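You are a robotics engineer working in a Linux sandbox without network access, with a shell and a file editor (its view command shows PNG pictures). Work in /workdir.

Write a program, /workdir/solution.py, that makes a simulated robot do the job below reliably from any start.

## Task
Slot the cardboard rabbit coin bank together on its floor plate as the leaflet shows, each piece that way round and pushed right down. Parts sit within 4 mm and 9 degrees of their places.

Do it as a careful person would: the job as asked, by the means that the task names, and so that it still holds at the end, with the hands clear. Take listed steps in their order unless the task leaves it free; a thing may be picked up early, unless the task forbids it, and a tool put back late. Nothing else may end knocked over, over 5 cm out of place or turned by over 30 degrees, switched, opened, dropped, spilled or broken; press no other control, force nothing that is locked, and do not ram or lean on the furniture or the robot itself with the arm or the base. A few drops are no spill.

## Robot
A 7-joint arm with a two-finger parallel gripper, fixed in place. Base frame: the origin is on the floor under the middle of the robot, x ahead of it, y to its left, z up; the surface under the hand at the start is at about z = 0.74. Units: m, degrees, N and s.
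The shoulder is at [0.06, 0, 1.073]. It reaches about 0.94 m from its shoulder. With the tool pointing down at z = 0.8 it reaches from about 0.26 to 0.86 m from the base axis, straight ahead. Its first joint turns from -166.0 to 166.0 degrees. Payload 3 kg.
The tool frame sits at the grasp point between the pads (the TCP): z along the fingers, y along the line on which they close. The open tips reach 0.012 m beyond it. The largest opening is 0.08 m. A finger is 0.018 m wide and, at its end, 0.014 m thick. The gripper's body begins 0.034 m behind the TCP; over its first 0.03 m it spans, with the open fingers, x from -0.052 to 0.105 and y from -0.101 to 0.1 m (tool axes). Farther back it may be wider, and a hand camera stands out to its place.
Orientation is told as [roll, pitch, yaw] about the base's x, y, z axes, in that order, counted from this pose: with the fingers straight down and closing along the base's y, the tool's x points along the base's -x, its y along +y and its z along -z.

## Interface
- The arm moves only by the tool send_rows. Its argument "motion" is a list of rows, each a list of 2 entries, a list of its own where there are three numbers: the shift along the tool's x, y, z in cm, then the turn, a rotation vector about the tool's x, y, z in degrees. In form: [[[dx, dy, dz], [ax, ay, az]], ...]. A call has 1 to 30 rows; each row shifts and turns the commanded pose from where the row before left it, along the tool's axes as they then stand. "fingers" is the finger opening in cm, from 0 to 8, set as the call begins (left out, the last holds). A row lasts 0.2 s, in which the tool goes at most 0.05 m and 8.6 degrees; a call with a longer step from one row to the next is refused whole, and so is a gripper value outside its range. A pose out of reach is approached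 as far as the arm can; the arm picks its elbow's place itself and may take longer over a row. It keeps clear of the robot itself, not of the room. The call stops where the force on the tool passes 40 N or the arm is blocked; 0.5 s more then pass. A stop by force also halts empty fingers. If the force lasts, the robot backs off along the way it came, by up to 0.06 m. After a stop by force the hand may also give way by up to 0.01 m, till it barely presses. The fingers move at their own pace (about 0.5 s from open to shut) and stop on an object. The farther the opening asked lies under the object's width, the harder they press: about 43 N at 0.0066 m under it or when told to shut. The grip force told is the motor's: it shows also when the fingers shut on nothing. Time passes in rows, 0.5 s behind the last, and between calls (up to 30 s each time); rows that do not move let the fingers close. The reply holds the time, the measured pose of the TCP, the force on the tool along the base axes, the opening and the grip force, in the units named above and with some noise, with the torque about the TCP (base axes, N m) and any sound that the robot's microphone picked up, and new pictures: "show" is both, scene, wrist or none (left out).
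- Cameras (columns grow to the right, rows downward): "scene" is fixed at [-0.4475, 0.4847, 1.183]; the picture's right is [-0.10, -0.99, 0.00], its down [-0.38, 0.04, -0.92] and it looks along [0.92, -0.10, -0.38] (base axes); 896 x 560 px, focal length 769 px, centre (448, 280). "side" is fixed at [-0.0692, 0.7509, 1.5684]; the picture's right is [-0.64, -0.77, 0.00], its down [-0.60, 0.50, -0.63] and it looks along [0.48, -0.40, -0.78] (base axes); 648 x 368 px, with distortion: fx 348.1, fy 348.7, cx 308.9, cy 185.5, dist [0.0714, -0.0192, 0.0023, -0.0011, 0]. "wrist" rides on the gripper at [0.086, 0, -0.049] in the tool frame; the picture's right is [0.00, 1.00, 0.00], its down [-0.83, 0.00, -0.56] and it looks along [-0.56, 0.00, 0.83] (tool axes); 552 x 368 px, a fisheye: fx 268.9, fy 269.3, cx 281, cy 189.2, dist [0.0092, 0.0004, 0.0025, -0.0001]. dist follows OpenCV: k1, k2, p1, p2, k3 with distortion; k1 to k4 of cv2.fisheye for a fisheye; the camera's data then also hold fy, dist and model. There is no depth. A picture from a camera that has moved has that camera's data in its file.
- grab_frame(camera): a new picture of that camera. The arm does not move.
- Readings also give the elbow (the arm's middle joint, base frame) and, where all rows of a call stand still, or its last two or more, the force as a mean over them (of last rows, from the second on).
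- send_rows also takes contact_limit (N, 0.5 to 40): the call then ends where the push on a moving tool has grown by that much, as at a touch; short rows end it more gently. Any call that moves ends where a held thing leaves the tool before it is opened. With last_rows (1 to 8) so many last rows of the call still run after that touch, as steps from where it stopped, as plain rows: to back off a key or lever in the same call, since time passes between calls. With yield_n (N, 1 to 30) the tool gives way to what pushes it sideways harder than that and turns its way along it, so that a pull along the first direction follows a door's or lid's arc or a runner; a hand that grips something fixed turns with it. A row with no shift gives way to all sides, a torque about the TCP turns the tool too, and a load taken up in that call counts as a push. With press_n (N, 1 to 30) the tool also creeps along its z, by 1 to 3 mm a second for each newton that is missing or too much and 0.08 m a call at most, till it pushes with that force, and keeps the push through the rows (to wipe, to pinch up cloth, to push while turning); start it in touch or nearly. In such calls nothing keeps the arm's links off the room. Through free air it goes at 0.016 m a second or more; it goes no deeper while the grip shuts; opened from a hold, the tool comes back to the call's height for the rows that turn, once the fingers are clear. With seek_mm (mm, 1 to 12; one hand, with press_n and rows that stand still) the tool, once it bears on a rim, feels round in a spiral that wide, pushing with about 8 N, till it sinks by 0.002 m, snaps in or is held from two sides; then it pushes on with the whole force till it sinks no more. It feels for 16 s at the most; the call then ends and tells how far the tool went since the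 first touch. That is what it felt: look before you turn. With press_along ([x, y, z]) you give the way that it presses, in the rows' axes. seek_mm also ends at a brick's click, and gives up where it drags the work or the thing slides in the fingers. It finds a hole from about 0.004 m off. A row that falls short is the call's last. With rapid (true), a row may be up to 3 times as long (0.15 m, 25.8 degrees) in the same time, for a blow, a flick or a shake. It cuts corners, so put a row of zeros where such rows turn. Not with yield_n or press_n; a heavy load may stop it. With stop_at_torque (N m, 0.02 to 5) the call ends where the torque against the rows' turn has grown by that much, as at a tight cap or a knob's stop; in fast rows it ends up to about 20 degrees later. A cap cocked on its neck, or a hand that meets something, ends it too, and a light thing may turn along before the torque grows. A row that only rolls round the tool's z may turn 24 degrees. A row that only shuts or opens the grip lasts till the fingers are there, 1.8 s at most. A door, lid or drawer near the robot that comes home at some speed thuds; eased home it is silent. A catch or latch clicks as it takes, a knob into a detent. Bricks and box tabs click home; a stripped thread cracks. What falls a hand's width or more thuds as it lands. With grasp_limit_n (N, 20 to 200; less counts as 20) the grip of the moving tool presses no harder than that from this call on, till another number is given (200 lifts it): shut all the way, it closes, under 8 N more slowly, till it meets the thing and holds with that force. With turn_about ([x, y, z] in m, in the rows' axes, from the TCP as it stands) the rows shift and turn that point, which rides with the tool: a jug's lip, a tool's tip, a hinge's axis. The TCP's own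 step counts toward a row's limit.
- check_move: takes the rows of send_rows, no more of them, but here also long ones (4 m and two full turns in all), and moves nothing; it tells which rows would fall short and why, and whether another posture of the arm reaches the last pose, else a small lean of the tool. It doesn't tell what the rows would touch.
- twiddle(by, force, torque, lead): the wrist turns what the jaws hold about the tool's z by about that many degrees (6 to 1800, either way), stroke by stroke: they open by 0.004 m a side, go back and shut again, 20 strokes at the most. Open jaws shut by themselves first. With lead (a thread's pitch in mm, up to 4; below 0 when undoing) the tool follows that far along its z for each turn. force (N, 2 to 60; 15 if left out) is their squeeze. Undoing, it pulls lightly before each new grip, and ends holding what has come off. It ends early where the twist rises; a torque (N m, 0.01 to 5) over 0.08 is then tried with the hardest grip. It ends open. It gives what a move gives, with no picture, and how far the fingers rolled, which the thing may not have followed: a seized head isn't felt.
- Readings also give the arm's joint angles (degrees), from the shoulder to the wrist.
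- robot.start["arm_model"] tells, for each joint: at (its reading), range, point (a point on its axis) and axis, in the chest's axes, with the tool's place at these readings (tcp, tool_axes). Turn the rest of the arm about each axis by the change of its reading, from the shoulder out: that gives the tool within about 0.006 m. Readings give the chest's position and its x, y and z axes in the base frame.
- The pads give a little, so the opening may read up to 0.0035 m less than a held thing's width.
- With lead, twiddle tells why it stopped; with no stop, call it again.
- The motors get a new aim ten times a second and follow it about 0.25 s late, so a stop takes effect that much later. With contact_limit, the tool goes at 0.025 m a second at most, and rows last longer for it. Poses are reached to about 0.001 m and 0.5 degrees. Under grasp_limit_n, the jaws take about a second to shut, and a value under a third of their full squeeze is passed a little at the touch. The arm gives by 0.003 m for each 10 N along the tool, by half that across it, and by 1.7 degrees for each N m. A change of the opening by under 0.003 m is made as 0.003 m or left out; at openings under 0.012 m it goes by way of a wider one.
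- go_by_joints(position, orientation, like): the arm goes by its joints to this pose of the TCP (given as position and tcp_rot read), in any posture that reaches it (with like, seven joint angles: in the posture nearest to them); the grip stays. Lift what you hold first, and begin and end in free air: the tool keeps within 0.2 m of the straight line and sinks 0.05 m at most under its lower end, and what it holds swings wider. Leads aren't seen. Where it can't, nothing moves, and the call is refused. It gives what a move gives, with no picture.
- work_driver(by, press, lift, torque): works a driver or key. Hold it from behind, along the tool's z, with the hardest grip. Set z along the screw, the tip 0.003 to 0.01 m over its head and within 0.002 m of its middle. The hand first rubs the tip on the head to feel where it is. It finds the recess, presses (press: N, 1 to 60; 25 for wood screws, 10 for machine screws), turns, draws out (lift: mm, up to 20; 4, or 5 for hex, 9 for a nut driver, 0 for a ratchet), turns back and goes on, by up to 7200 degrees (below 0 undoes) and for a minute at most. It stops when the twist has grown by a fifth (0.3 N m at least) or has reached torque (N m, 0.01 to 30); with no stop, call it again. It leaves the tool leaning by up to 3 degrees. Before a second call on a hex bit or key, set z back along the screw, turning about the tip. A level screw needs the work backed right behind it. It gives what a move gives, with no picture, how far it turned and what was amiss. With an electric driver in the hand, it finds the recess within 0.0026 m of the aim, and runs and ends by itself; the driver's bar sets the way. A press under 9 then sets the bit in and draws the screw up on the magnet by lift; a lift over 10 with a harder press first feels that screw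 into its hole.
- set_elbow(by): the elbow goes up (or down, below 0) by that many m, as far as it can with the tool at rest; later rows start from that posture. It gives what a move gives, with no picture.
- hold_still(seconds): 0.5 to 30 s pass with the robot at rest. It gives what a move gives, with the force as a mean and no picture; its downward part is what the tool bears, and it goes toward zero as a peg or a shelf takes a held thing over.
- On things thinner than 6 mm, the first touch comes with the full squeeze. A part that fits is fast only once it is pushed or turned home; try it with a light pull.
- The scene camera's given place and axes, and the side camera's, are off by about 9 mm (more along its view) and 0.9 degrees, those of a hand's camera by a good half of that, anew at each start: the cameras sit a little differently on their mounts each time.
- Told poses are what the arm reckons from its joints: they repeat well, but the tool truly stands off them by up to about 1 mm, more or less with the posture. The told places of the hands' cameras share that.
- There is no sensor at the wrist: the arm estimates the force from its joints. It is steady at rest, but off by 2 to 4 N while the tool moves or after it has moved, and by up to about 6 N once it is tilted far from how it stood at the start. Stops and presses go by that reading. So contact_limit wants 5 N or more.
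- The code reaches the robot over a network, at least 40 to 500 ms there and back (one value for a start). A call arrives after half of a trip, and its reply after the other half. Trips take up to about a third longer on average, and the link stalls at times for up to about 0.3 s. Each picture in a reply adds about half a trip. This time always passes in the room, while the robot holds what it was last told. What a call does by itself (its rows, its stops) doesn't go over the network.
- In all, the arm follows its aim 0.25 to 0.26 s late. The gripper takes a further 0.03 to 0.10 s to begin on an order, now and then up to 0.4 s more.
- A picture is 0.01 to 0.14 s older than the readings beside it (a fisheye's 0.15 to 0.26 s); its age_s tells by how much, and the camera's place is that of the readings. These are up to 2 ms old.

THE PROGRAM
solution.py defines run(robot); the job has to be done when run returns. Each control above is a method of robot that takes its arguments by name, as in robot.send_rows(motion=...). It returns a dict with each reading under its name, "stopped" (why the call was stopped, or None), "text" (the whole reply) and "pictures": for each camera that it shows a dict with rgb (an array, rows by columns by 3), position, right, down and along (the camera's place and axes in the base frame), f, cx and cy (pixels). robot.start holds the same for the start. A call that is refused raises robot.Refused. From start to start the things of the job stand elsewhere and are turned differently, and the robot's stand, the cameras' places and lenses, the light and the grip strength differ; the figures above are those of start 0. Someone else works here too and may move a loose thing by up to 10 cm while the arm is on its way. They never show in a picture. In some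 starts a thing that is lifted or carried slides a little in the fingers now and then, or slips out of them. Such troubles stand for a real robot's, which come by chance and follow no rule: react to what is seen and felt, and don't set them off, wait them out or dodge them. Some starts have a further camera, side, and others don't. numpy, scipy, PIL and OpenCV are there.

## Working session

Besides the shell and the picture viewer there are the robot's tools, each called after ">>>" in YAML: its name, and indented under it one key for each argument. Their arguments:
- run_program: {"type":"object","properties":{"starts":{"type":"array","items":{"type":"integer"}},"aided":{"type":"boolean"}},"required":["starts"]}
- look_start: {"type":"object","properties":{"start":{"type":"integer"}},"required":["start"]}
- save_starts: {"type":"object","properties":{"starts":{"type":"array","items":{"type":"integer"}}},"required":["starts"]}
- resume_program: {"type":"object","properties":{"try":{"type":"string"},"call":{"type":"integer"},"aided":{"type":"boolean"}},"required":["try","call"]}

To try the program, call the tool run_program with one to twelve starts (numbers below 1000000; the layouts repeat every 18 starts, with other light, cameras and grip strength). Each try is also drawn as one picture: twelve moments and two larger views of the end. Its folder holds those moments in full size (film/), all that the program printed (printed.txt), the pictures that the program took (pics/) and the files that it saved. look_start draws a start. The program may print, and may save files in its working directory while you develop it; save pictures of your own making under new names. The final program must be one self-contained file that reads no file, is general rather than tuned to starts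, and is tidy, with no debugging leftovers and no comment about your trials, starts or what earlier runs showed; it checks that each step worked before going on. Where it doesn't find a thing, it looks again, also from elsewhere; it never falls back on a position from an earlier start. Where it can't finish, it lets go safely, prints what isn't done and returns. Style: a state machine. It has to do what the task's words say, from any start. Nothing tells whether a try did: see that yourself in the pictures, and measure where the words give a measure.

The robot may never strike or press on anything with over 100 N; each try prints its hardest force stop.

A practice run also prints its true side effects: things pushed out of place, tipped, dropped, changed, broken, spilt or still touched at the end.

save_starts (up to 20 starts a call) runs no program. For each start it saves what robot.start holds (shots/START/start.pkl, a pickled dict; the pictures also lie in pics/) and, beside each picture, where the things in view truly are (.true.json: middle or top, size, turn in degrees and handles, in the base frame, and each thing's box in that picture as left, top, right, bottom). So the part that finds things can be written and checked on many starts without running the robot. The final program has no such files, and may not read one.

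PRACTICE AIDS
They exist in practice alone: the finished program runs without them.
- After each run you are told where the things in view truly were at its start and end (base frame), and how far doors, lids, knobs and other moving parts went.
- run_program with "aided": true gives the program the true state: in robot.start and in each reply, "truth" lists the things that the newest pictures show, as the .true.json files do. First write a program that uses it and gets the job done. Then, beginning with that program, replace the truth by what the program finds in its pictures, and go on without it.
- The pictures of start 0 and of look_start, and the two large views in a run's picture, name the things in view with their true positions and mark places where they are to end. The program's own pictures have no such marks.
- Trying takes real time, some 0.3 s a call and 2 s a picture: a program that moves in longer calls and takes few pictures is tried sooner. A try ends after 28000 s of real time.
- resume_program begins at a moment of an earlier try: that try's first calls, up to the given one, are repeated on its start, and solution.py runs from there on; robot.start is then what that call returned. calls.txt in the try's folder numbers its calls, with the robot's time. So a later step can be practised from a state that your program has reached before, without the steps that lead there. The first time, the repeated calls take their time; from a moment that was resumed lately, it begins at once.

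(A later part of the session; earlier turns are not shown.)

```bash
cd /workdir; cat src/c_view.py src/d_arm.py src/e_fit.py
```

```text
# ---------------------------------------------------------------- pictures

def sample(image, pixels):
    """Values of an image at any array of pixel positions; 0 outside it."""
    flat = pixels.reshape(-1, 2).astype(np.float32)
    padded = np.resize(flat, (len(flat) // 1024 + 1, 1024, 2))
    values = cv2.remap(image, padded, None, cv2.INTER_LINEAR)
    return values.reshape((-1,) + image.shape[2:])[:len(flat)].reshape(pixels.shape[:-1] + image.shape[2:])


def warmth(rgb):
    """High on card, print and wood, low on the green board and the blue table."""
    return np.log((rgb[..., 0] + 6) / (rgb[..., 2] + 6))


class View:
    """A picture. `told` is its camera in the base frame as the robot tells it,
    `pose` the camera in the board frame as far as that is known."""

    def __init__(self, picture, tool=None, opening=0.0):
        self.focal = np.array([picture["f"], picture.get("fy", picture["f"])])
        self.centre = np.array([picture["cx"], picture["cy"]])
        self.fisheye = picture["dist"] if picture.get("model") == "fisheye" else None
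        self.told = shift(*1000 * np.array(picture["position"]))
        axes = np.array([picture["right"], picture["down"], picture["along"]]).T
        self.told[:3, :3] = Rotation.from_matrix(axes).as_matrix()
        self.pose = None
        rgb = picture["rgb"].astype(np.float32) + 4
        self.size = np.array(rgb.shape[1::-1])
        self.rgb = cv2.GaussianBlur(rgb, (0, 0), 0.6)
        self.grey = np.log(self.rgb).mean(2)
        red, green, blue = cv2.split(np.log(cv2.GaussianBlur(rgb, (0, 0), 1.2)))
        self.green = ((green - red > 0.1) & (green - blue > -0.03)).astype(np.float32)
        self.board_warmth = np.median(warmth(self.rgb)[self.green > 0]) + 0.1 if self.green.any() else 0.0
        self.fingers = np.zeros_like(self.green)
        if tool is not None:
            for corners in box_corners(finger_boxes(opening) + [-2, 2]):
                pixels = self.project(apply(tool, corners), self.told)
                cv2.fillConvexPoly(self.fingers, cv2.convexHull(np.int32(pixels)), 1)

    def behind_fingers(self, pixels):
        return sample(self.fingers, pixels) > 0

    def project(self, points, pose=None):
        local = apply(inv(self.pose if pose is None else pose), points)
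        xy, depth = local[..., :2], local[..., 2:]
        if self.fisheye is None:
            return self.centre + self.focal * xy / np.maximum(depth, 1)
        angle = np.arctan2(norm(xy, axis=-1, keepdims=True), depth)
        bent = angle * np.polyval(np.r_[self.fisheye[::-1], 1], angle ** 2)
        return self.centre + self.focal * unit(xy) * bent

    def shows(self, pixels, margin=6):
        inside = ((pixels > margin) & (pixels < self.size - 1 - margin)).all(-1)
        if self.fisheye is None:
            return inside
        return inside & (norm(pixels - self.centre, axis=-1) < 1.03 * self.focal[0])

    def cover(self, bodies):
        """Where the picture shows these bodies, with a small margin."""
        mask = np.zeros_like(self.green)
        for slab, pose in bodies:
            for y in np.linspace(-slab.half, slab.half, int(slab.half) + 1):
                pixels = self.project(apply(pose, slab.rim + (0, y, 0)))
                if self.shows(pixels).any():
                    cv2.fillPoly(mask, [np.int32(pixels.round())], 1)
        return cv2.dilate(mask, np.ones((5, 5)))

    def flatten(self, image, xs, ys, z=0.0):
        """An image laid onto a level plane of the board frame, and where it was in view."""
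        pixels = self.project(np.stack(np.broadcast_arrays(xs[None], ys[:, None], z), -1))
        return sample(image, pixels), self.shows(pixels)


# ---------------------------------------------------------------- the board

GRID = 20
BOARD_X, BOARD_Y = (-410, 410), (-205, 115)


def grid_samples():
    xs = np.arange(BOARD_X[0] + 10, BOARD_X[1], GRID)
    ys = np.arange(BOARD_Y[0] + 10, BOARD_Y[1], GRID)
    rows = [(x, y + d, 0, 0, 1, 0) for x in xs for y in ys[:-1] for d in (6, 14)]
    rows += [(x + d, y, 0, 1, 0, 0) for x in xs[:-1] for y in ys for d in (6, 14)]
    return np.hsplit(np.array(rows, float), 2)


GRID_POINTS, GRID_ALONG = grid_samples()


def peak(profiles, offsets):
    """Place and height of each profile's highest peak; no height at a profile's end."""
    top = profiles.argmax(1)
    inner = np.clip(top, 1, len(offsets) - 2)
    low, mid, high = (profiles[np.arange(len(top)), inner + k] for k in (-1, 0, 1))
    part = 0.5 * (low - high) / np.minimum(low - 2 * mid + high, -1e-6)
    return offsets[inner] + np.clip(part, -1, 1) * (offsets[1] - offsets[0]), mid * (top == inner)


def find_grid_lines(view, reach):
    """Grid points on bare board, the pixels where their lines are seen, and the lines' normals."""
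    pixels = view.project(GRID_POINTS)
    along = view.project(GRID_POINTS + GRID_ALONG) - pixels
    normal = unit(along[:, ::-1] * (-1, 1))
    across = abs(((view.project(GRID_POINTS + GRID_ALONG[:, [1, 0, 2]]) - pixels) * normal).sum(1))
    keep = view.shows(pixels) & (across * GRID > 8) & (norm(along, axis=1) * GRID > 6)
    keep &= sample(cv2.erode(view.green, np.ones((7, 7))), pixels) > 0.9
    pixels, along, normal = pixels[keep], along[keep], normal[keep]
    offsets = np.arange(-reach - 2.5, reach + 2.51, 0.5)
    across = pixels[:, None] + normal[:, None] * offsets[:, None]
    profiles = np.mean([sample(view.grey, across + k * along[:, None]) for k in range(-3, 4)], 0)
    ridge = profiles[:, 5:-5] - (profiles[:, :-10] + profiles[:, 10:]) / 2
    offset, height = peak(ridge, offsets[5:-5])
    seen = height > 0.03
    return GRID_POINTS[keep][seen], (pixels + normal * offset[:, None])[seen], normal[seen], keep.sum()


def fit_grid(view, reaches=(6, 4, 2, 2)):
    """Sets view.pose by the board's grid; tells whether the grid bears that out."""
    start = view.pose
    for reach in reaches:
        points, pixels, normals, tried = find_grid_lines(view, reach)
        if len(points) < 40:
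            return False

        def misfit(six):
            return ((view.project(points, start @ twist(six)) - pixels) * normals).sum(1)

        six = solve(misfit, untwist(inv(start) @ view.pose), (20, 20, 20, 3, 3, 3), reach / 5)
        view.pose = start @ twist(six)
    good = (abs(misfit(six)) < 0.5).sum()
    view.note = (int(good), int(tried), round(float(np.median(abs(misfit(six)))), 2))  #DBG
    return good >= max(40, 0.6 * tried)


def grid_frame(view):
    """Some frame that lies on the board's grid, from the grid's two waves in the flattened picture."""
    steps = np.arange(-512, 512, 2.0)
    xs, ys = view.pose[0, 3] + steps, view.pose[1, 3] + steps
    ridge = view.grey - cv2.GaussianBlur(view.grey, (0, 0), 2.5)
    bare, shown = view.flatten(cv2.erode(view.green, np.ones((9, 9))), xs, ys)
    weight = bare * shown / (1 + (steps[None] ** 2 + steps[:, None] ** 2) / 250 ** 2) ** 2
    if weight.sum() < 300:
        return None
    lines = view.flatten(ridge, xs, ys)[0] * weight
    power = np.fft.fftshift(abs(np.fft.fft2(lines, (2048, 2048)))).astype(np.float32)
    angle, rate = np.meshgrid(np.radians(np.arange(0, 90, 0.25)), np.linspace(0.9, 1.1, 41) / GRID)
    waves = [rate[..., None] * np.stack([np.cos(angle + a), np.sin(angle + a)], -1) for a in (0, np.pi / 2)]
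    best = np.prod([sample(power, 1024 + 4096 * wave) for wave in waves], 0).argmax()
    places = np.stack(np.meshgrid(xs, ys), -1)
    origin = (places * weight[..., None]).sum((0, 1)) / weight.sum()
    for wave in (wave.reshape(-1, 2)[best] for wave in waves):
        phase = np.angle((lines * np.exp(2j * np.pi * (places - origin) @ wave)).sum())
        origin = origin + phase / (2 * np.pi) * wave / (wave @ wave)
    return shift(*origin) @ turn(z=np.degrees(angle.flat[best])) @ shift(y=-GRID_POINTS[-1, 1] % GRID - GRID)


def find_board(view):
    """Sets view.pose from a level guess of any place and heading; tells whether one pose alone fits."""
    frame = grid_frame(view)
    if frame is None:
        return False
    view.pose = inv(frame) @ view.pose
    if not fit_grid(view, (5, 4, 3, 2, 2)):
        return False
    x, y = np.meshgrid(np.arange(-500, 500, 5) + 2.5, np.arange(-295, 205, 5) + 2.5)
    plate = PLATE.covers(np.stack([x, 0 * x, y], -1) * 1.03)
    board = (abs(x) < BOARD_X[1]) & (y > BOARD_Y[0]) & (y < BOARD_Y[1])
    evidence = [(0, view.green, np.where(board, 1, -4)), (0, 1 - view.green, -0.3 * board),
                (PLATE_TOP, view.green, -9 * plate), (PLATE_TOP, 1 - view.green, 1.3 * plate)]
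    xs, ys = np.arange(-1000, 1000, 5) + 2.5, np.arange(-795, 705, 5) + 2.5
    cells = np.arange(-25, 26) * GRID
    on_line = shift(y=GRID_POINTS[-1, 1])
    found, options = view.pose, []
    for quarter in range(4):
        view.pose = on_line @ turn(z=90 * quarter) @ inv(on_line) @ found
        if (view.told @ inv(view.pose))[:2, 1] @ view.told[:2, 3] < 0:
            continue
        score = sum(cv2.matchTemplate(np.multiply(*view.flatten(image, xs, ys, z)), np.float32(weights), cv2.TM_CCORR)
                    for z, image, weights in evidence)[::4, ::4]
        for index in np.argsort(-score, axis=None)[:2]:
            row, column = np.unravel_index(index, score.shape)
            options.append((score[row, column], shift(-cells[column], -cells[row]) @ view.pose))
    options.sort(key=lambda option: -option[0])
    view.pose = options[0][1]
    view.margin = options[0][0] - options[1][0]  #DBG
    return fit_grid(view, (3, 2, 2)) and options[0][0] - options[1][0] > 120


# ---------------------------------------------------------------- the arm

FINGERS_DOWN = turn(y=180)
STILL = [[0, 0, 0], [0, 0, 0]]


HAND = [((-21, 21), (-102, 102), (-72, -34)), ((-31, 31), (-104, 104), (-112, -72)), ((-54, -20), (-25, 25), (-92, -46)),
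        ((70, 112), (-18, 18), (-96, -49)), ((20, 80), (-10, 10), (-112, -72)), ((-48, 48), (-48, 48), (-260, -105))]
FINGER = [((-9, 9), (0, 14), (-8, 12)), ((-10, 10), (5, 20), (-16, -8)), ((-11, 11), (8, 27), (-34, -16))]


def finger_boxes(opening):
    """Boxes round the fingers, along the tool's axes."""
    finger = np.array(FINGER) + np.array([[0], [opening / 2], [0]])
    return np.vstack([finger, np.sort(finger * [[1], [-1], [1]])])


def box_corners(boxes):
    return np.array([list(product(*box)) for box in boxes])


def clearance(tool, opening, points):
    """How far the hand stays from the points; below 0 where one lies inside it."""
    boxes = np.vstack([HAND, finger_boxes(opening)])
    local = apply(inv(tool), points[norm(points - tool[:3, 3], axis=1) < 270])
    out = abs(local[:, None] - boxes.mean(2)) - np.ptp(boxes, axis=2) / 2
    return np.min(norm(np.maximum(out, 0), axis=2) + np.minimum(out.max(2), 0), initial=50)


class Arm:
    """Moves the tool to poses in the base frame."""

    def __init__(self, robot):
        self.robot = robot
        self.reading = robot.start
        self.aim = self.pose
        model = robot.start["arm_model"]
        chest = shift(*1000 * np.array(robot.start["chest position"]))
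        chest[:3, :3] = np.transpose(robot.start["chest axes"])
        self.rest = np.array(model["at"])
        self.limits = np.array(model["range"])
        self.points = apply(chest, 1000 * np.array(model["point"]))
        self.axes = unit(np.array(model["axis"]) @ chest[:3, :3].T)
        self.rest_pose = self.pose

    @property
    def pose(self):
        pose = shift(*1000 * np.array(self.reading["position"]))
        pose[:3, :3] = Rotation.from_euler("xyz", self.reading["tcp_rot"], degrees=True).as_matrix()
        return pose @ FINGERS_DOWN

    @property
    def opening(self):
        return 1000 * self.reading["gripper_width"]

    def forward(self, joints):
        pose = np.eye(4)
        for point, axis, angle in zip(self.points, self.axes, joints - self.rest):
            pose = pose @ shift(*point) @ turn(*angle * axis) @ shift(*-point)
        return pose @ self.rest_pose

    def split(self, pose):
        """A pose's yaw, on the branch that the last joint can reach, and the tilt that is left."""
        x, y, z, w = Rotation.from_matrix((pose @ FINGERS_DOWN)[:3, :3]).as_quat()
        middle = self.bearing(pose) - self.limits[6].mean()
        yaw = (2 * np.degrees(np.arctan2(z, w)) - middle + 180) % 360 - 180 + middle
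        return yaw, untwist(turn(z=-yaw) @ pose @ FINGERS_DOWN)[3:]

    def bearing(self, pose):
        x, y, _ = pose[:3, 3] - self.points[1]
        return np.degrees(np.arctan2(y, x))

    def posture(self, pose):
        """Joint angles for a pose with the elbow up, and how far they stay from limits and full stretch."""
        bearing = self.bearing(pose)
        easy = np.array([bearing, 20, 0, 100, 0, 60, bearing - self.split(pose)[0]])

        def misfit(change):
            return untwist(inv(pose) @ self.forward(easy + change)) * (1, 1, 1, 5, 5, 5)

        change = np.zeros(7)
        for spread in (0.1, 0.3, 1, 3):
            change = solve(misfit, change, spread * np.array([3, 3, 1, 3, 3, 3, 3]), rounds=3)
        joints = easy + change
        room = min((joints - self.limits[:, 0]).min(), (self.limits[:, 1] - joints).min(), joints[3] - 42)
        return joints, room if norm(misfit(change)) < 2 else -90

    def row_to(self, pose):
        """The row that leads the aim to a pose, rounded as the robot takes it."""
        six = untwist(inv(self.aim) @ pose)
        step, swing = (six[:3] / 10).round(2), six[3:].round(2)
        self.aim = self.aim @ shift(*10 * step) @ turn(*swing)
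        return [step.tolist(), swing.tolist()]

    def rows_to(self, goal, step):
        origin = self.aim
        (yaw0, tilt0), (yaw1, tilt1) = self.split(origin), self.split(goal)
        way = goal[:3, 3] - origin[:3, 3]
        swing = np.hypot(yaw1 - yaw0, norm(tilt1 - tilt0))
        count = int(np.ceil(max(norm(way) / step, swing / 7.5) - 0.02))
        return [self.row_to(shift(*origin[:3, 3] + part * way) @ turn(z=yaw0 + part * (yaw1 - yaw0))
                            @ turn(*tilt0 + part * (tilt1 - tilt0)) @ FINGERS_DOWN)
                for part in np.arange(1, count + 1) / max(count, 1)]

    def move(self, *legs, show="none", **options):
        """Goes straight from pose to pose, each leg given as (pose, mm a row); tells why it ended early, if it did."""
        rows = [row for goal, step in legs for row in self.rows_to(goal, step)]
        if show != "none":
            rows += [STILL] * 3
        calls = [rows[first:first + 30] for first in range(0, len(rows), 30)] or [[STILL]]
        for call in calls:
            self.reading = self.robot.send_rows(motion=call, show=show if call is calls[-1] else "none", **options)
            why = self.reading["stopped"] or ("out of reach" in self.reading["text"] and "out of reach")
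            if why:
                self.aim = self.pose
                return why
        if show != "none":
            self.aim = self.pose
        return None

    def unwind(self):
        """Brings the elbow back up where it has wandered; needs free air round the hand."""
        joints = self.posture(self.aim)[0]
        orientation = Rotation.from_matrix((self.aim @ FINGERS_DOWN)[:3, :3]).as_euler("xyz", degrees=True)
        with suppress(self.robot.Refused):
            self.reading = self.robot.go_by_joints(position=(self.aim[:3, 3] / 1000).tolist(),
                                                   orientation=orientation.tolist(), like=joints.tolist())


# ---------------------------------------------------------------- outlines in pictures

CLEAR_EDGE = 0.04
NARROW, WIDE = (4, 3, 2, 1.5), (6, 4, 3, 2, 1.5)
STANDING = (2, 0.3, 0.15, 0.3, 1, 0.3)
ROUGHLY_STANDING = (3, 2, 0.15, 0.3, 1, 0.3)
LYING = (2, 0.15, 2, 0.3, 3, 0.3)
SEATED = (0.3, 0.3, 0.3, 1, 1, 3)
FREE = (2, 2, 2, 3, 3, 3)


def hidden(points, eye, bodies):
    """Which points are hidden from the eye by bodies, given as (slab, pose)."""
    out = np.zeros(len(points), bool)
    for slab, pose in bodies:
        origin, rays = apply(inv(pose), eye), (points - eye) @ pose[:3, :3]
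        climb = np.where(abs(rays[:, 1]) < 1e-6, 1e-6, rays[:, 1])
        enters, leaves = np.clip((np.array([[-slab.half], [slab.half]]) - origin[1]) / climb, 0, 1)
        for part in (enters, (enters + leaves) / 2, leaves):
            out |= (enters != leaves) & slab.covers(origin + rays * part[:, None])
    return out


def silhouette(view, kind, pose, others):
    """The points of a piece's outline that a view shows against what lies behind:
    in the piece's frame, as pixels, and the pixels' tangents and outward normals."""
    eye = apply(inv(pose), view.pose[:3, 3])
    wall_shown = ((eye - kind.rim) * kind.outward).sum(1) > 0
    rows = []
    for side in (-1, 1):
        edge = wall_shown != (side * eye[1] > CARD / 2)
        points = kind.rim[edge] + (0, side * CARD / 2, 0)
        rows.append(np.stack([points, points + kind.along[edge], points + 0.7 * (kind.outward[edge] + (0, side, 0))]))
    points, ahead, beside = np.concatenate(rows, 1)
    placed = apply(pose, points)
    pixels = view.project(placed)
    tangent = view.project(apply(pose, ahead)) - pixels
    normal = unit(tangent[:, ::-1] * (-1, 1))
    normal *= np.sign(((view.project(apply(pose, beside)) - pixels) * normal).sum(1))[:, None]
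    keep = view.shows(pixels) & ~view.behind_fingers(pixels)
    keep &= norm(tangent, axis=1) * norm(placed - view.pose[:3, 3], axis=1) > 0.3 * view.focal[0]
    keep &= ~hidden(apply(pose, beside), view.pose[:3, 3], [(kind, pose), *others])
    return points[keep], pixels[keep], tangent[keep], normal[keep]


def find_edges(view, pixels, tangent, normal, reach):
    """How far along each normal the clearest edge lies, and how clear it is."""
    offsets = np.arange(-reach - 1.5, reach + 1.51, 0.5)
    across = pixels[:, None] + normal[:, None] * offsets[:, None]
    colours = np.mean([sample(view.rgb, across + k * tangent[:, None]) for k in range(-2, 3)], 0)
    inner, outer = colours[:, :-4], colours[:, 4:]
    contrast = norm(outer - inner, axis=2) / (norm(colours, axis=2).mean(1, keepdims=True) + 10)
    cooling = np.minimum(warmth(inner), view.board_warmth + 0.45) - warmth(outer)
    return peak(np.sqrt(contrast * np.maximum(cooling, 0) + 0.05 * contrast ** 2), offsets[2:-2])


def fit_outline(views, kind, guess, spread, others, reaches=NARROW):
    """The pose near the guess at which a piece's outline lies on edges in the
    views, and the share of the outline that then does."""
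    six = np.zeros(6)
    for reach in reaches:
        found, tried = [], 0
        for view in views:
            points, pixels, tangent, normal = silhouette(view, kind, guess @ twist(six), others)
            if len(points):
                offset, clear = find_edges(view, pixels, tangent, normal, reach)
                seen = clear > CLEAR_EDGE
                found.append((view, points[seen], (pixels + normal * offset[:, None])[seen], normal[seen]))
                tried += len(points)
        if tried < 12:
            return guess, 0.0

        def misfit(six):
            pose = guess @ twist(six)
            return np.concatenate([((view.project(apply(pose, points)) - pixels) * normal).sum(1)
                                   for view, points, pixels, normal in found])

        six = solve(misfit, six, spread, reach / 3, rounds=3)
    return guess @ twist(six), (abs(misfit(six)) < 0.8).sum() / tried
```

```bash
cd /workdir; cat src/f_find.py src/f_grips.py
```

```text
# ---------------------------------------------------------------- finding pieces

CELL = 2.0


class Space:
    """What views tell of a box of the board frame. A cell is -0.5 where one of them sees the
    board or table through it, 0 where they see known bodies, 1 where they all see something else."""

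    def __init__(self, views, known, low, high):
        self.low = np.array(low, float)
        self.xs, self.ys, self.zs = (np.arange(a, b, CELL) for a, b in zip(low, high))
        images = [np.dstack([np.clip((warmth(view.rgb) - view.board_warmth) / 0.25, 0, 1),
                             1 - view.cover(known), view.fingers]) for view in views]
        self.cells = np.stack([self.layer(views, images, y) for y in self.ys], 1)

    def layer(self, views, images, y):
        points = np.stack(np.broadcast_arrays(self.xs[:, None], y, self.zs), -1)
        solid, novel, count = 1, 0, 0
        for view, image in zip(views, images):
            pixels = view.project(points)
            warm, unknown, fingers = np.moveaxis(sample(image, pixels), -1, 0)
            shown = view.shows(pixels) & (fingers == 0) & (norm(points - view.pose[:3, 3], axis=-1) < 480)
            solid = np.minimum(solid, np.where(shown, warm, 1))
            novel, count = novel + shown * unknown, count + shown
        return np.float32(solid * (count >= 2) * (novel / np.maximum(count, 1) + 0.5) - 0.5)

    def at(self, points):
        return ndimage.map_coordinates(self.cells, np.moveaxis((points - self.low) / CELL, -1, 0), order=1, cval=-0.5)

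    def match(self, kind, poses):
        """Near 1 for poses at which a piece is filled, with nothing new just outside its outline."""
        inside, ring = (np.einsum("nij,pj->npi", poses[:, :3, :3], points) + poses[:, None, :3, 3]
                        for points in (kind.inside, kind.ring))
        return self.at(inside).mean(1) - np.maximum(self.at(ring), 0).mean(1)


def stencils(inside):
    """The weights of Space.match for a shape's picture: on its inside and on a ring round it."""
    ring = ndimage.binary_dilation(inside, iterations=3) & ~inside
    return np.stack([inside / inside.sum(), ring / -ring.sum()])


def standing_places(space, kind):
    """Likely poses of a piece that stands in a holder along the board, with their scores."""
    above = space.zs > 11
    cells = space.cells[..., above]
    cells = cells - 0.25 * (np.roll(cells, 5, 1) + np.roll(cells, -5, 1) + 1)
    waves = np.fft.rfft([cells, np.maximum(cells, 0)], axis=1)
    window = np.stack(np.broadcast_arrays(np.fft.ifftshift(space.xs - space.xs[len(space.xs) // 2])[:, None],
                                          0, space.zs[above]), -1)
    found = []
    for yaw, pitch in product((0,) if kind.mirrored else (0, 180), (-15, 0, 15)):
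        pose = turn(z=yaw) @ turn(y=pitch)
        pose = shift(z=HOLDER_FLOOR - apply(pose, kind.rim)[:, 2].min()) @ pose
        weights = np.fft.rfft(stencils(kind.covers(apply(inv(pose), window))), axis=1).conj()
        score = np.fft.irfft(np.einsum("skyz,skz->ky", waves, weights), len(space.xs), axis=0)
        for i, j in np.argwhere((score == ndimage.maximum_filter(score, 11)) & (score > 0)):
            found.append((score[i, j], shift(space.xs[i], space.ys[j]) @ pose))
    return sorted(found, key=lambda item: -item[0])


def planes_through(space, count=3):
    """For each of the largest new lumps and each way that a card may face, the fullest plane."""
    lumps = ndimage.gaussian_filter(np.maximum(space.cells, 0) ** 2, 6)
    cells = np.argwhere(space.cells > 0.2)
    points, weights = space.low + CELL * cells, space.cells[tuple(cells.T)]
    for _ in range(count):
        if len(points) < 30:
            return
        centre = points[lumps[tuple(cells.T)].argmax()]
        near = norm(points - centre, axis=1) < 75
        for tilt in range(0, 91, 10):
            for yaw in np.linspace(0, 360, 1 + round(35 * np.sin(np.radians(tilt))), endpoint=False):
                plane = shift(*centre) @ turn(z=yaw) @ turn(x=tilt) @ FLAT
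                layers = np.int32((points[near] - centre) @ plane[:3, 1] / CELL + 40.5)
                fullest = np.convolve(np.bincount(layers, weights[near], 81), (1, 2, 1), "same").argmax()
                yield plane @ shift(y=CELL * (fullest - 40))
        cells, points, weights = cells[~near], points[~near], weights[~near]


def climb(space, kind, pose):
    """The best matching pose near a guess, and its score."""
    chance = np.random.default_rng(0)
    for size in np.geomspace(4, 0.6, 10):
        steps = np.tile(np.eye(4), (40, 1, 1))
        steps[1:, :3, :3] = Rotation.from_rotvec(chance.normal(0, size, (39, 3)), degrees=True).as_matrix()
        steps[1:, :3, 3] = chance.normal(0, size / 2, (39, 3))
        poses = pose @ shift(*kind.centre) @ steps @ shift(*-kind.centre)
        scores = space.match(kind, poses)
        pose = poses[scores.argmax()]
    return scores.max(), pose


def loose_places(space, kind):
    """Likely poses of a piece that may lie or lean in any way, with their scores."""
    steps = np.fft.ifftshift(np.arange(-48, 48) * 2.5)
    window = np.stack(np.broadcast_arrays(steps[:, None], 0, steps), -1)
    spins = [turn(y=spin) @ turn(z=flip) @ shift(*-kind.centre)
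             for spin in range(0, 360, 12) for flip in ((0,) if kind.mirrored else (0, 180))]
    weights = np.fft.rfft2([stencils(kind.covers(apply(inv(spin), window))) for spin in spins]).conj()
    found = []
    for plane in planes_through(space):
        cells = space.at(apply(plane, window))
        score = np.fft.irfft2((np.fft.rfft2([cells, np.maximum(cells, 0)]) * weights).sum(1))
        for spin in np.argsort(-score.max((1, 2)))[:3]:
            i, j = np.unravel_index(score[spin].argmax(), cells.shape)
            found.append((score[spin, i, j], plane @ shift(*window[i, j]) @ spins[spin]))
    found = [climb(space, kind, pose) for _, pose in distinct(kind, found, 40, 8)]
    return distinct(kind, found, 12, 4)


def apart(kind, a, b):
    """How far a piece's outline lies from itself between two poses."""
    return norm(apply(a, kind.rim) - apply(b, kind.rim), axis=1).max()


def distinct(kind, found, count, spacing):
    """The best of scored poses that lie well apart."""
    kept = []
    for score, pose in sorted(found, key=lambda item: -item[0]):
        if len(kept) < count and all(apart(kind, pose, other) > spacing for _, other in kept):
            kept.append((score, pose))
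    return kept


def find_kit(views, pieces, known):
    """Sets the poses of pieces that stand in holders, the surest first; gives the holders."""
    space = Space(views, known, (-420, BOARD_Y[0], 10), (420, BOARD_Y[1], 120))
    fits, holders = [], []
    for kind in dict.fromkeys(piece.kind for piece in pieces):
        for score, pose in standing_places(space, kind)[:5]:
            pose, share = fit_outline(views, kind, pose, ROUGHLY_STANDING, known + [holder(kind, pose)], WIDE)
            fits.append((score + share, kind, pose))
    find_kit.fits = fits  #DBG
    for rating, kind, pose in sorted(fits, key=lambda fit: -fit[0]):
        piece = next((piece for piece in pieces if piece.kind is kind and piece.pose is None), None)
        taken = cloud(known + holders)[::3, :2]
        if piece and rating > 0.75 and norm(apply(pose, kind.rim[::6])[:, None, :2] - taken, axis=2).min() > 10:
            piece.pose = pose
            holders.append(holder(kind, pose))
    return holders


def levelled(kind, pose):
    """The pose laid flat on the board, the plate or a holder, if it is nearly so; else None."""
    centre, normal = apply(pose, kind.centre), pose[:3, 1] * np.sign(pose[2, 1])
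    level = min((0, PLATE_TOP, kind.holder), key=lambda level: abs(level + 3 - centre[2]))
    if normal[2] < np.cos(np.radians(4)) or abs(level + 3 - centre[2]) > 2.5:
        return None
    righted = turn(*np.degrees(np.cross(normal, (0, 0, 1)))) @ shift(*-centre) @ pose
    return shift(*centre[:2], level + CARD / 2) @ righted


def find_loose(views, kind, known, low, high, hints=()):
    """The pose of a piece that lies, leans or stands anyhow within a box, or None."""
    space, fits = Space(views, known, low, high), []
    for pose in [pose for _, pose in loose_places(space, kind)] + list(hints):
        pose, share = fit_outline(views, kind, pose, FREE, known, WIDE)
        flat = levelled(kind, pose)
        if flat is not None:
            pose = fit_outline(views, kind, flat, LYING, known)[0]
        if overlap(kind, pose, known) < 0.15:
            fits.append((share + space.match(kind, pose[None])[0], pose))
            fits[-1] = (Rated(fits[-1][0], share), pose)  #DBG
    find_loose.fits = distinct(kind, fits, 4, 4)  #DBG
    rating, pose = max(fits, key=lambda fit: fit[0], default=(0, None))
    return pose if rating > 0.7 else None
class Rated(float):  #DBG
    def __new__(c, v, share): o = float.__new__(c, v); o.share = share; return o  #DBG


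# ---------------------------------------------------------------- gripping a piece that is not in its holder

MOST_TILT = 68
PAD = np.array(list(product(range(-8, 9, 4), [0], range(-6, 11, 4))))


def upright(heading):
    return turn(z=heading) @ turn(x=180)


def tilt(tool):
    return np.degrees(np.arccos(np.clip(-tool[2, 2], -1, 1)))


def wide(grip):
    """The opening with which the fingers come to a grip."""
    return min(grip.span + 11.5, 80)


def lowest(tool, opening):
    """The height of the hand's lowest point."""
    return apply(tool, box_corners(np.vstack([HAND, finger_boxes(opening)])))[..., 2].min()


def face_grips(kind):
    """Grips across the card from all round its outline, each with a measure of its flaws."""
    for lean in range(-180, 180, 10):
        rim = apply(turn(y=-lean), kind.rim)
        for x, depth in product(np.arange(rim[:, 0].min() + 6, rim[:, 0].max() - 5, 9), (2, 12, 22)):
            spot = apply(turn(y=lean), (x, 0, rim[abs(rim[:, 0] - x) < 9, 2].max() - depth))
            for heading in (0, 180):
                grip = by_faces(spot[0], spot[2], lean, heading)
                covered = kind.covers(apply(grip.pose, PAD)).mean()
                if covered > 0.4:
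                    yield grip, 20 * (1 - covered) + 0.1 * norm(spot - kind.centre)


def edge_grips(kind):
    """Pinches between edges that face each other, each with a measure of its flaws."""
    for spin in range(0, 180, 6):
        rim, outward = apply(turn(y=-spin), kind.rim), apply(turn(y=-spin), kind.outward)
        for z in np.arange(rim[:, 2].min() + 4, rim[:, 2].max() - 3, 5):
            band = np.flatnonzero(abs(rim[:, 2] - z) < 4)
            left, right = band[rim[band, 0].argmin()], band[rim[band, 0].argmax()]
            span = rim[right, 0] - rim[left, 0]
            slant = np.degrees(np.arccos(min(-outward[left, 0], outward[right, 0], 1)))
            if span > 76 or slant > 32:
                continue
            between = turn(y=spin) @ shift(rim[left, 0] + span / 2, 0, z)
            flaw = 15 + slant + 0.2 * norm(between[:3, 3] - kind.centre) + 3 * max(span - 70, 0)
            for side, heading, lean, depth in product((0, 180), (-90, 90), (-50, -25, 0, 25), (1.3, 5)):
                tip = between @ turn(z=side) @ inv(FLAT) @ shift(z=-depth) @ turn(z=heading) @ turn(y=lean)
                yield Grip(tip @ upright(0) @ shift(-9 * np.sign(lean), 0, -12), span), flaw - depth


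def stances(kind):
    """The poses in which a piece can lie or stand on the board, over the origin."""
    for side in (0, 180):
        yield shift(z=CARD / 2) @ turn(y=side) @ FLAT @ shift(*-kind.centre)
    hull = cv2.approxPolyDP(np.float32(kind.corners[ConvexHull(kind.corners).vertices]), 0.8, True)[:, 0]
    for a, b in zip(hull, np.roll(hull, -1, 0)):
        if kind is not BACK and 3 < (kind.centre[::2] - a) @ unit(b - a) < norm(b - a) - 3:
            pose = turn(y=np.degrees(np.arctan2(*(b - a)[::-1]))) @ shift(*-kind.centre)
            yield shift(z=-apply(pose, kind.rim)[:, 2].min()) @ pose


class Regrips:
    """The ways from stance to stance that lead to a piece's usual grip. For each stance,
    `effort` tells what is still to do from it and `onward` with which grip that begins."""

    def __init__(self, kind):
        rated = [(grip, flaw) for grip, flaw in (*face_grips(kind), *edge_grips(kind))
                 if clearance(grip.pose, wide(grip), kind.skin[::2]) > 1]
        self.grips, self.stances = [grip for grip, _ in rated], list(stances(kind))
        self.flaws = np.array([flaw for _, flaw in rated])
        usual = np.array([self.taking(stance, kind.grips) for stance in self.stances])
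        self.effort, self.onward = usual.min(1), [kind.grips[best] for best in usual.argmin(1)]
        taking = [self.taking(stance, self.grips) + self.flaws + 60 for stance in self.stances]
        self.leavings = np.array([self.leaving(stance, self.grips) for stance in self.stances])
        for _, index in product(range(4), range(len(self.stances))):
            efforts = taking[index] + (self.leavings + self.effort[:, None]).min(0)
            if efforts.min() < self.effort[index]:
                self.effort[index], self.onward[index] = efforts.min(), self.grips[efforts.argmin()]

    @staticmethod
    def leaving(stance, grips, most_short=20):
        """The effort of leaving a piece in a stance with each grip, where the hand may have to stop short."""
        tools = [stance @ grip.pose for grip in grips]
        tilts = np.array([tilt(tool) for tool in tools])
        short = np.array([max(0.3 - lowest(tool, wide(grip)), 0) if lean < MOST_TILT else np.inf
                          for tool, grip, lean in zip(tools, grips, tilts)])
        return np.where(short <= most_short, 3 * short + 0.1 * tilts + np.maximum(tilts - 50, 0), np.inf)

    def taking(self, pose, grips):
        return self.leaving(pose, grips, 0)

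    def ways_down(self, efforts):
        """Pairs of the numbers of a grip and of a stance to leave the piece in, the easiest first."""
        efforts = efforts + self.effort[:, None]
        order = np.argsort(efforts, axis=None)[:np.isfinite(efforts).sum()]
        return zip(*np.unravel_index(order, efforts.shape)[::-1])

    def from_pose(self, pose):
        return self.ways_down(self.leavings + self.taking(pose, self.grips) + self.flaws)

    def from_grip(self, grip):
        return self.ways_down(np.array([self.leaving(stance, [grip]) for stance in self.stances]))


regrips = cache(Regrips)
```

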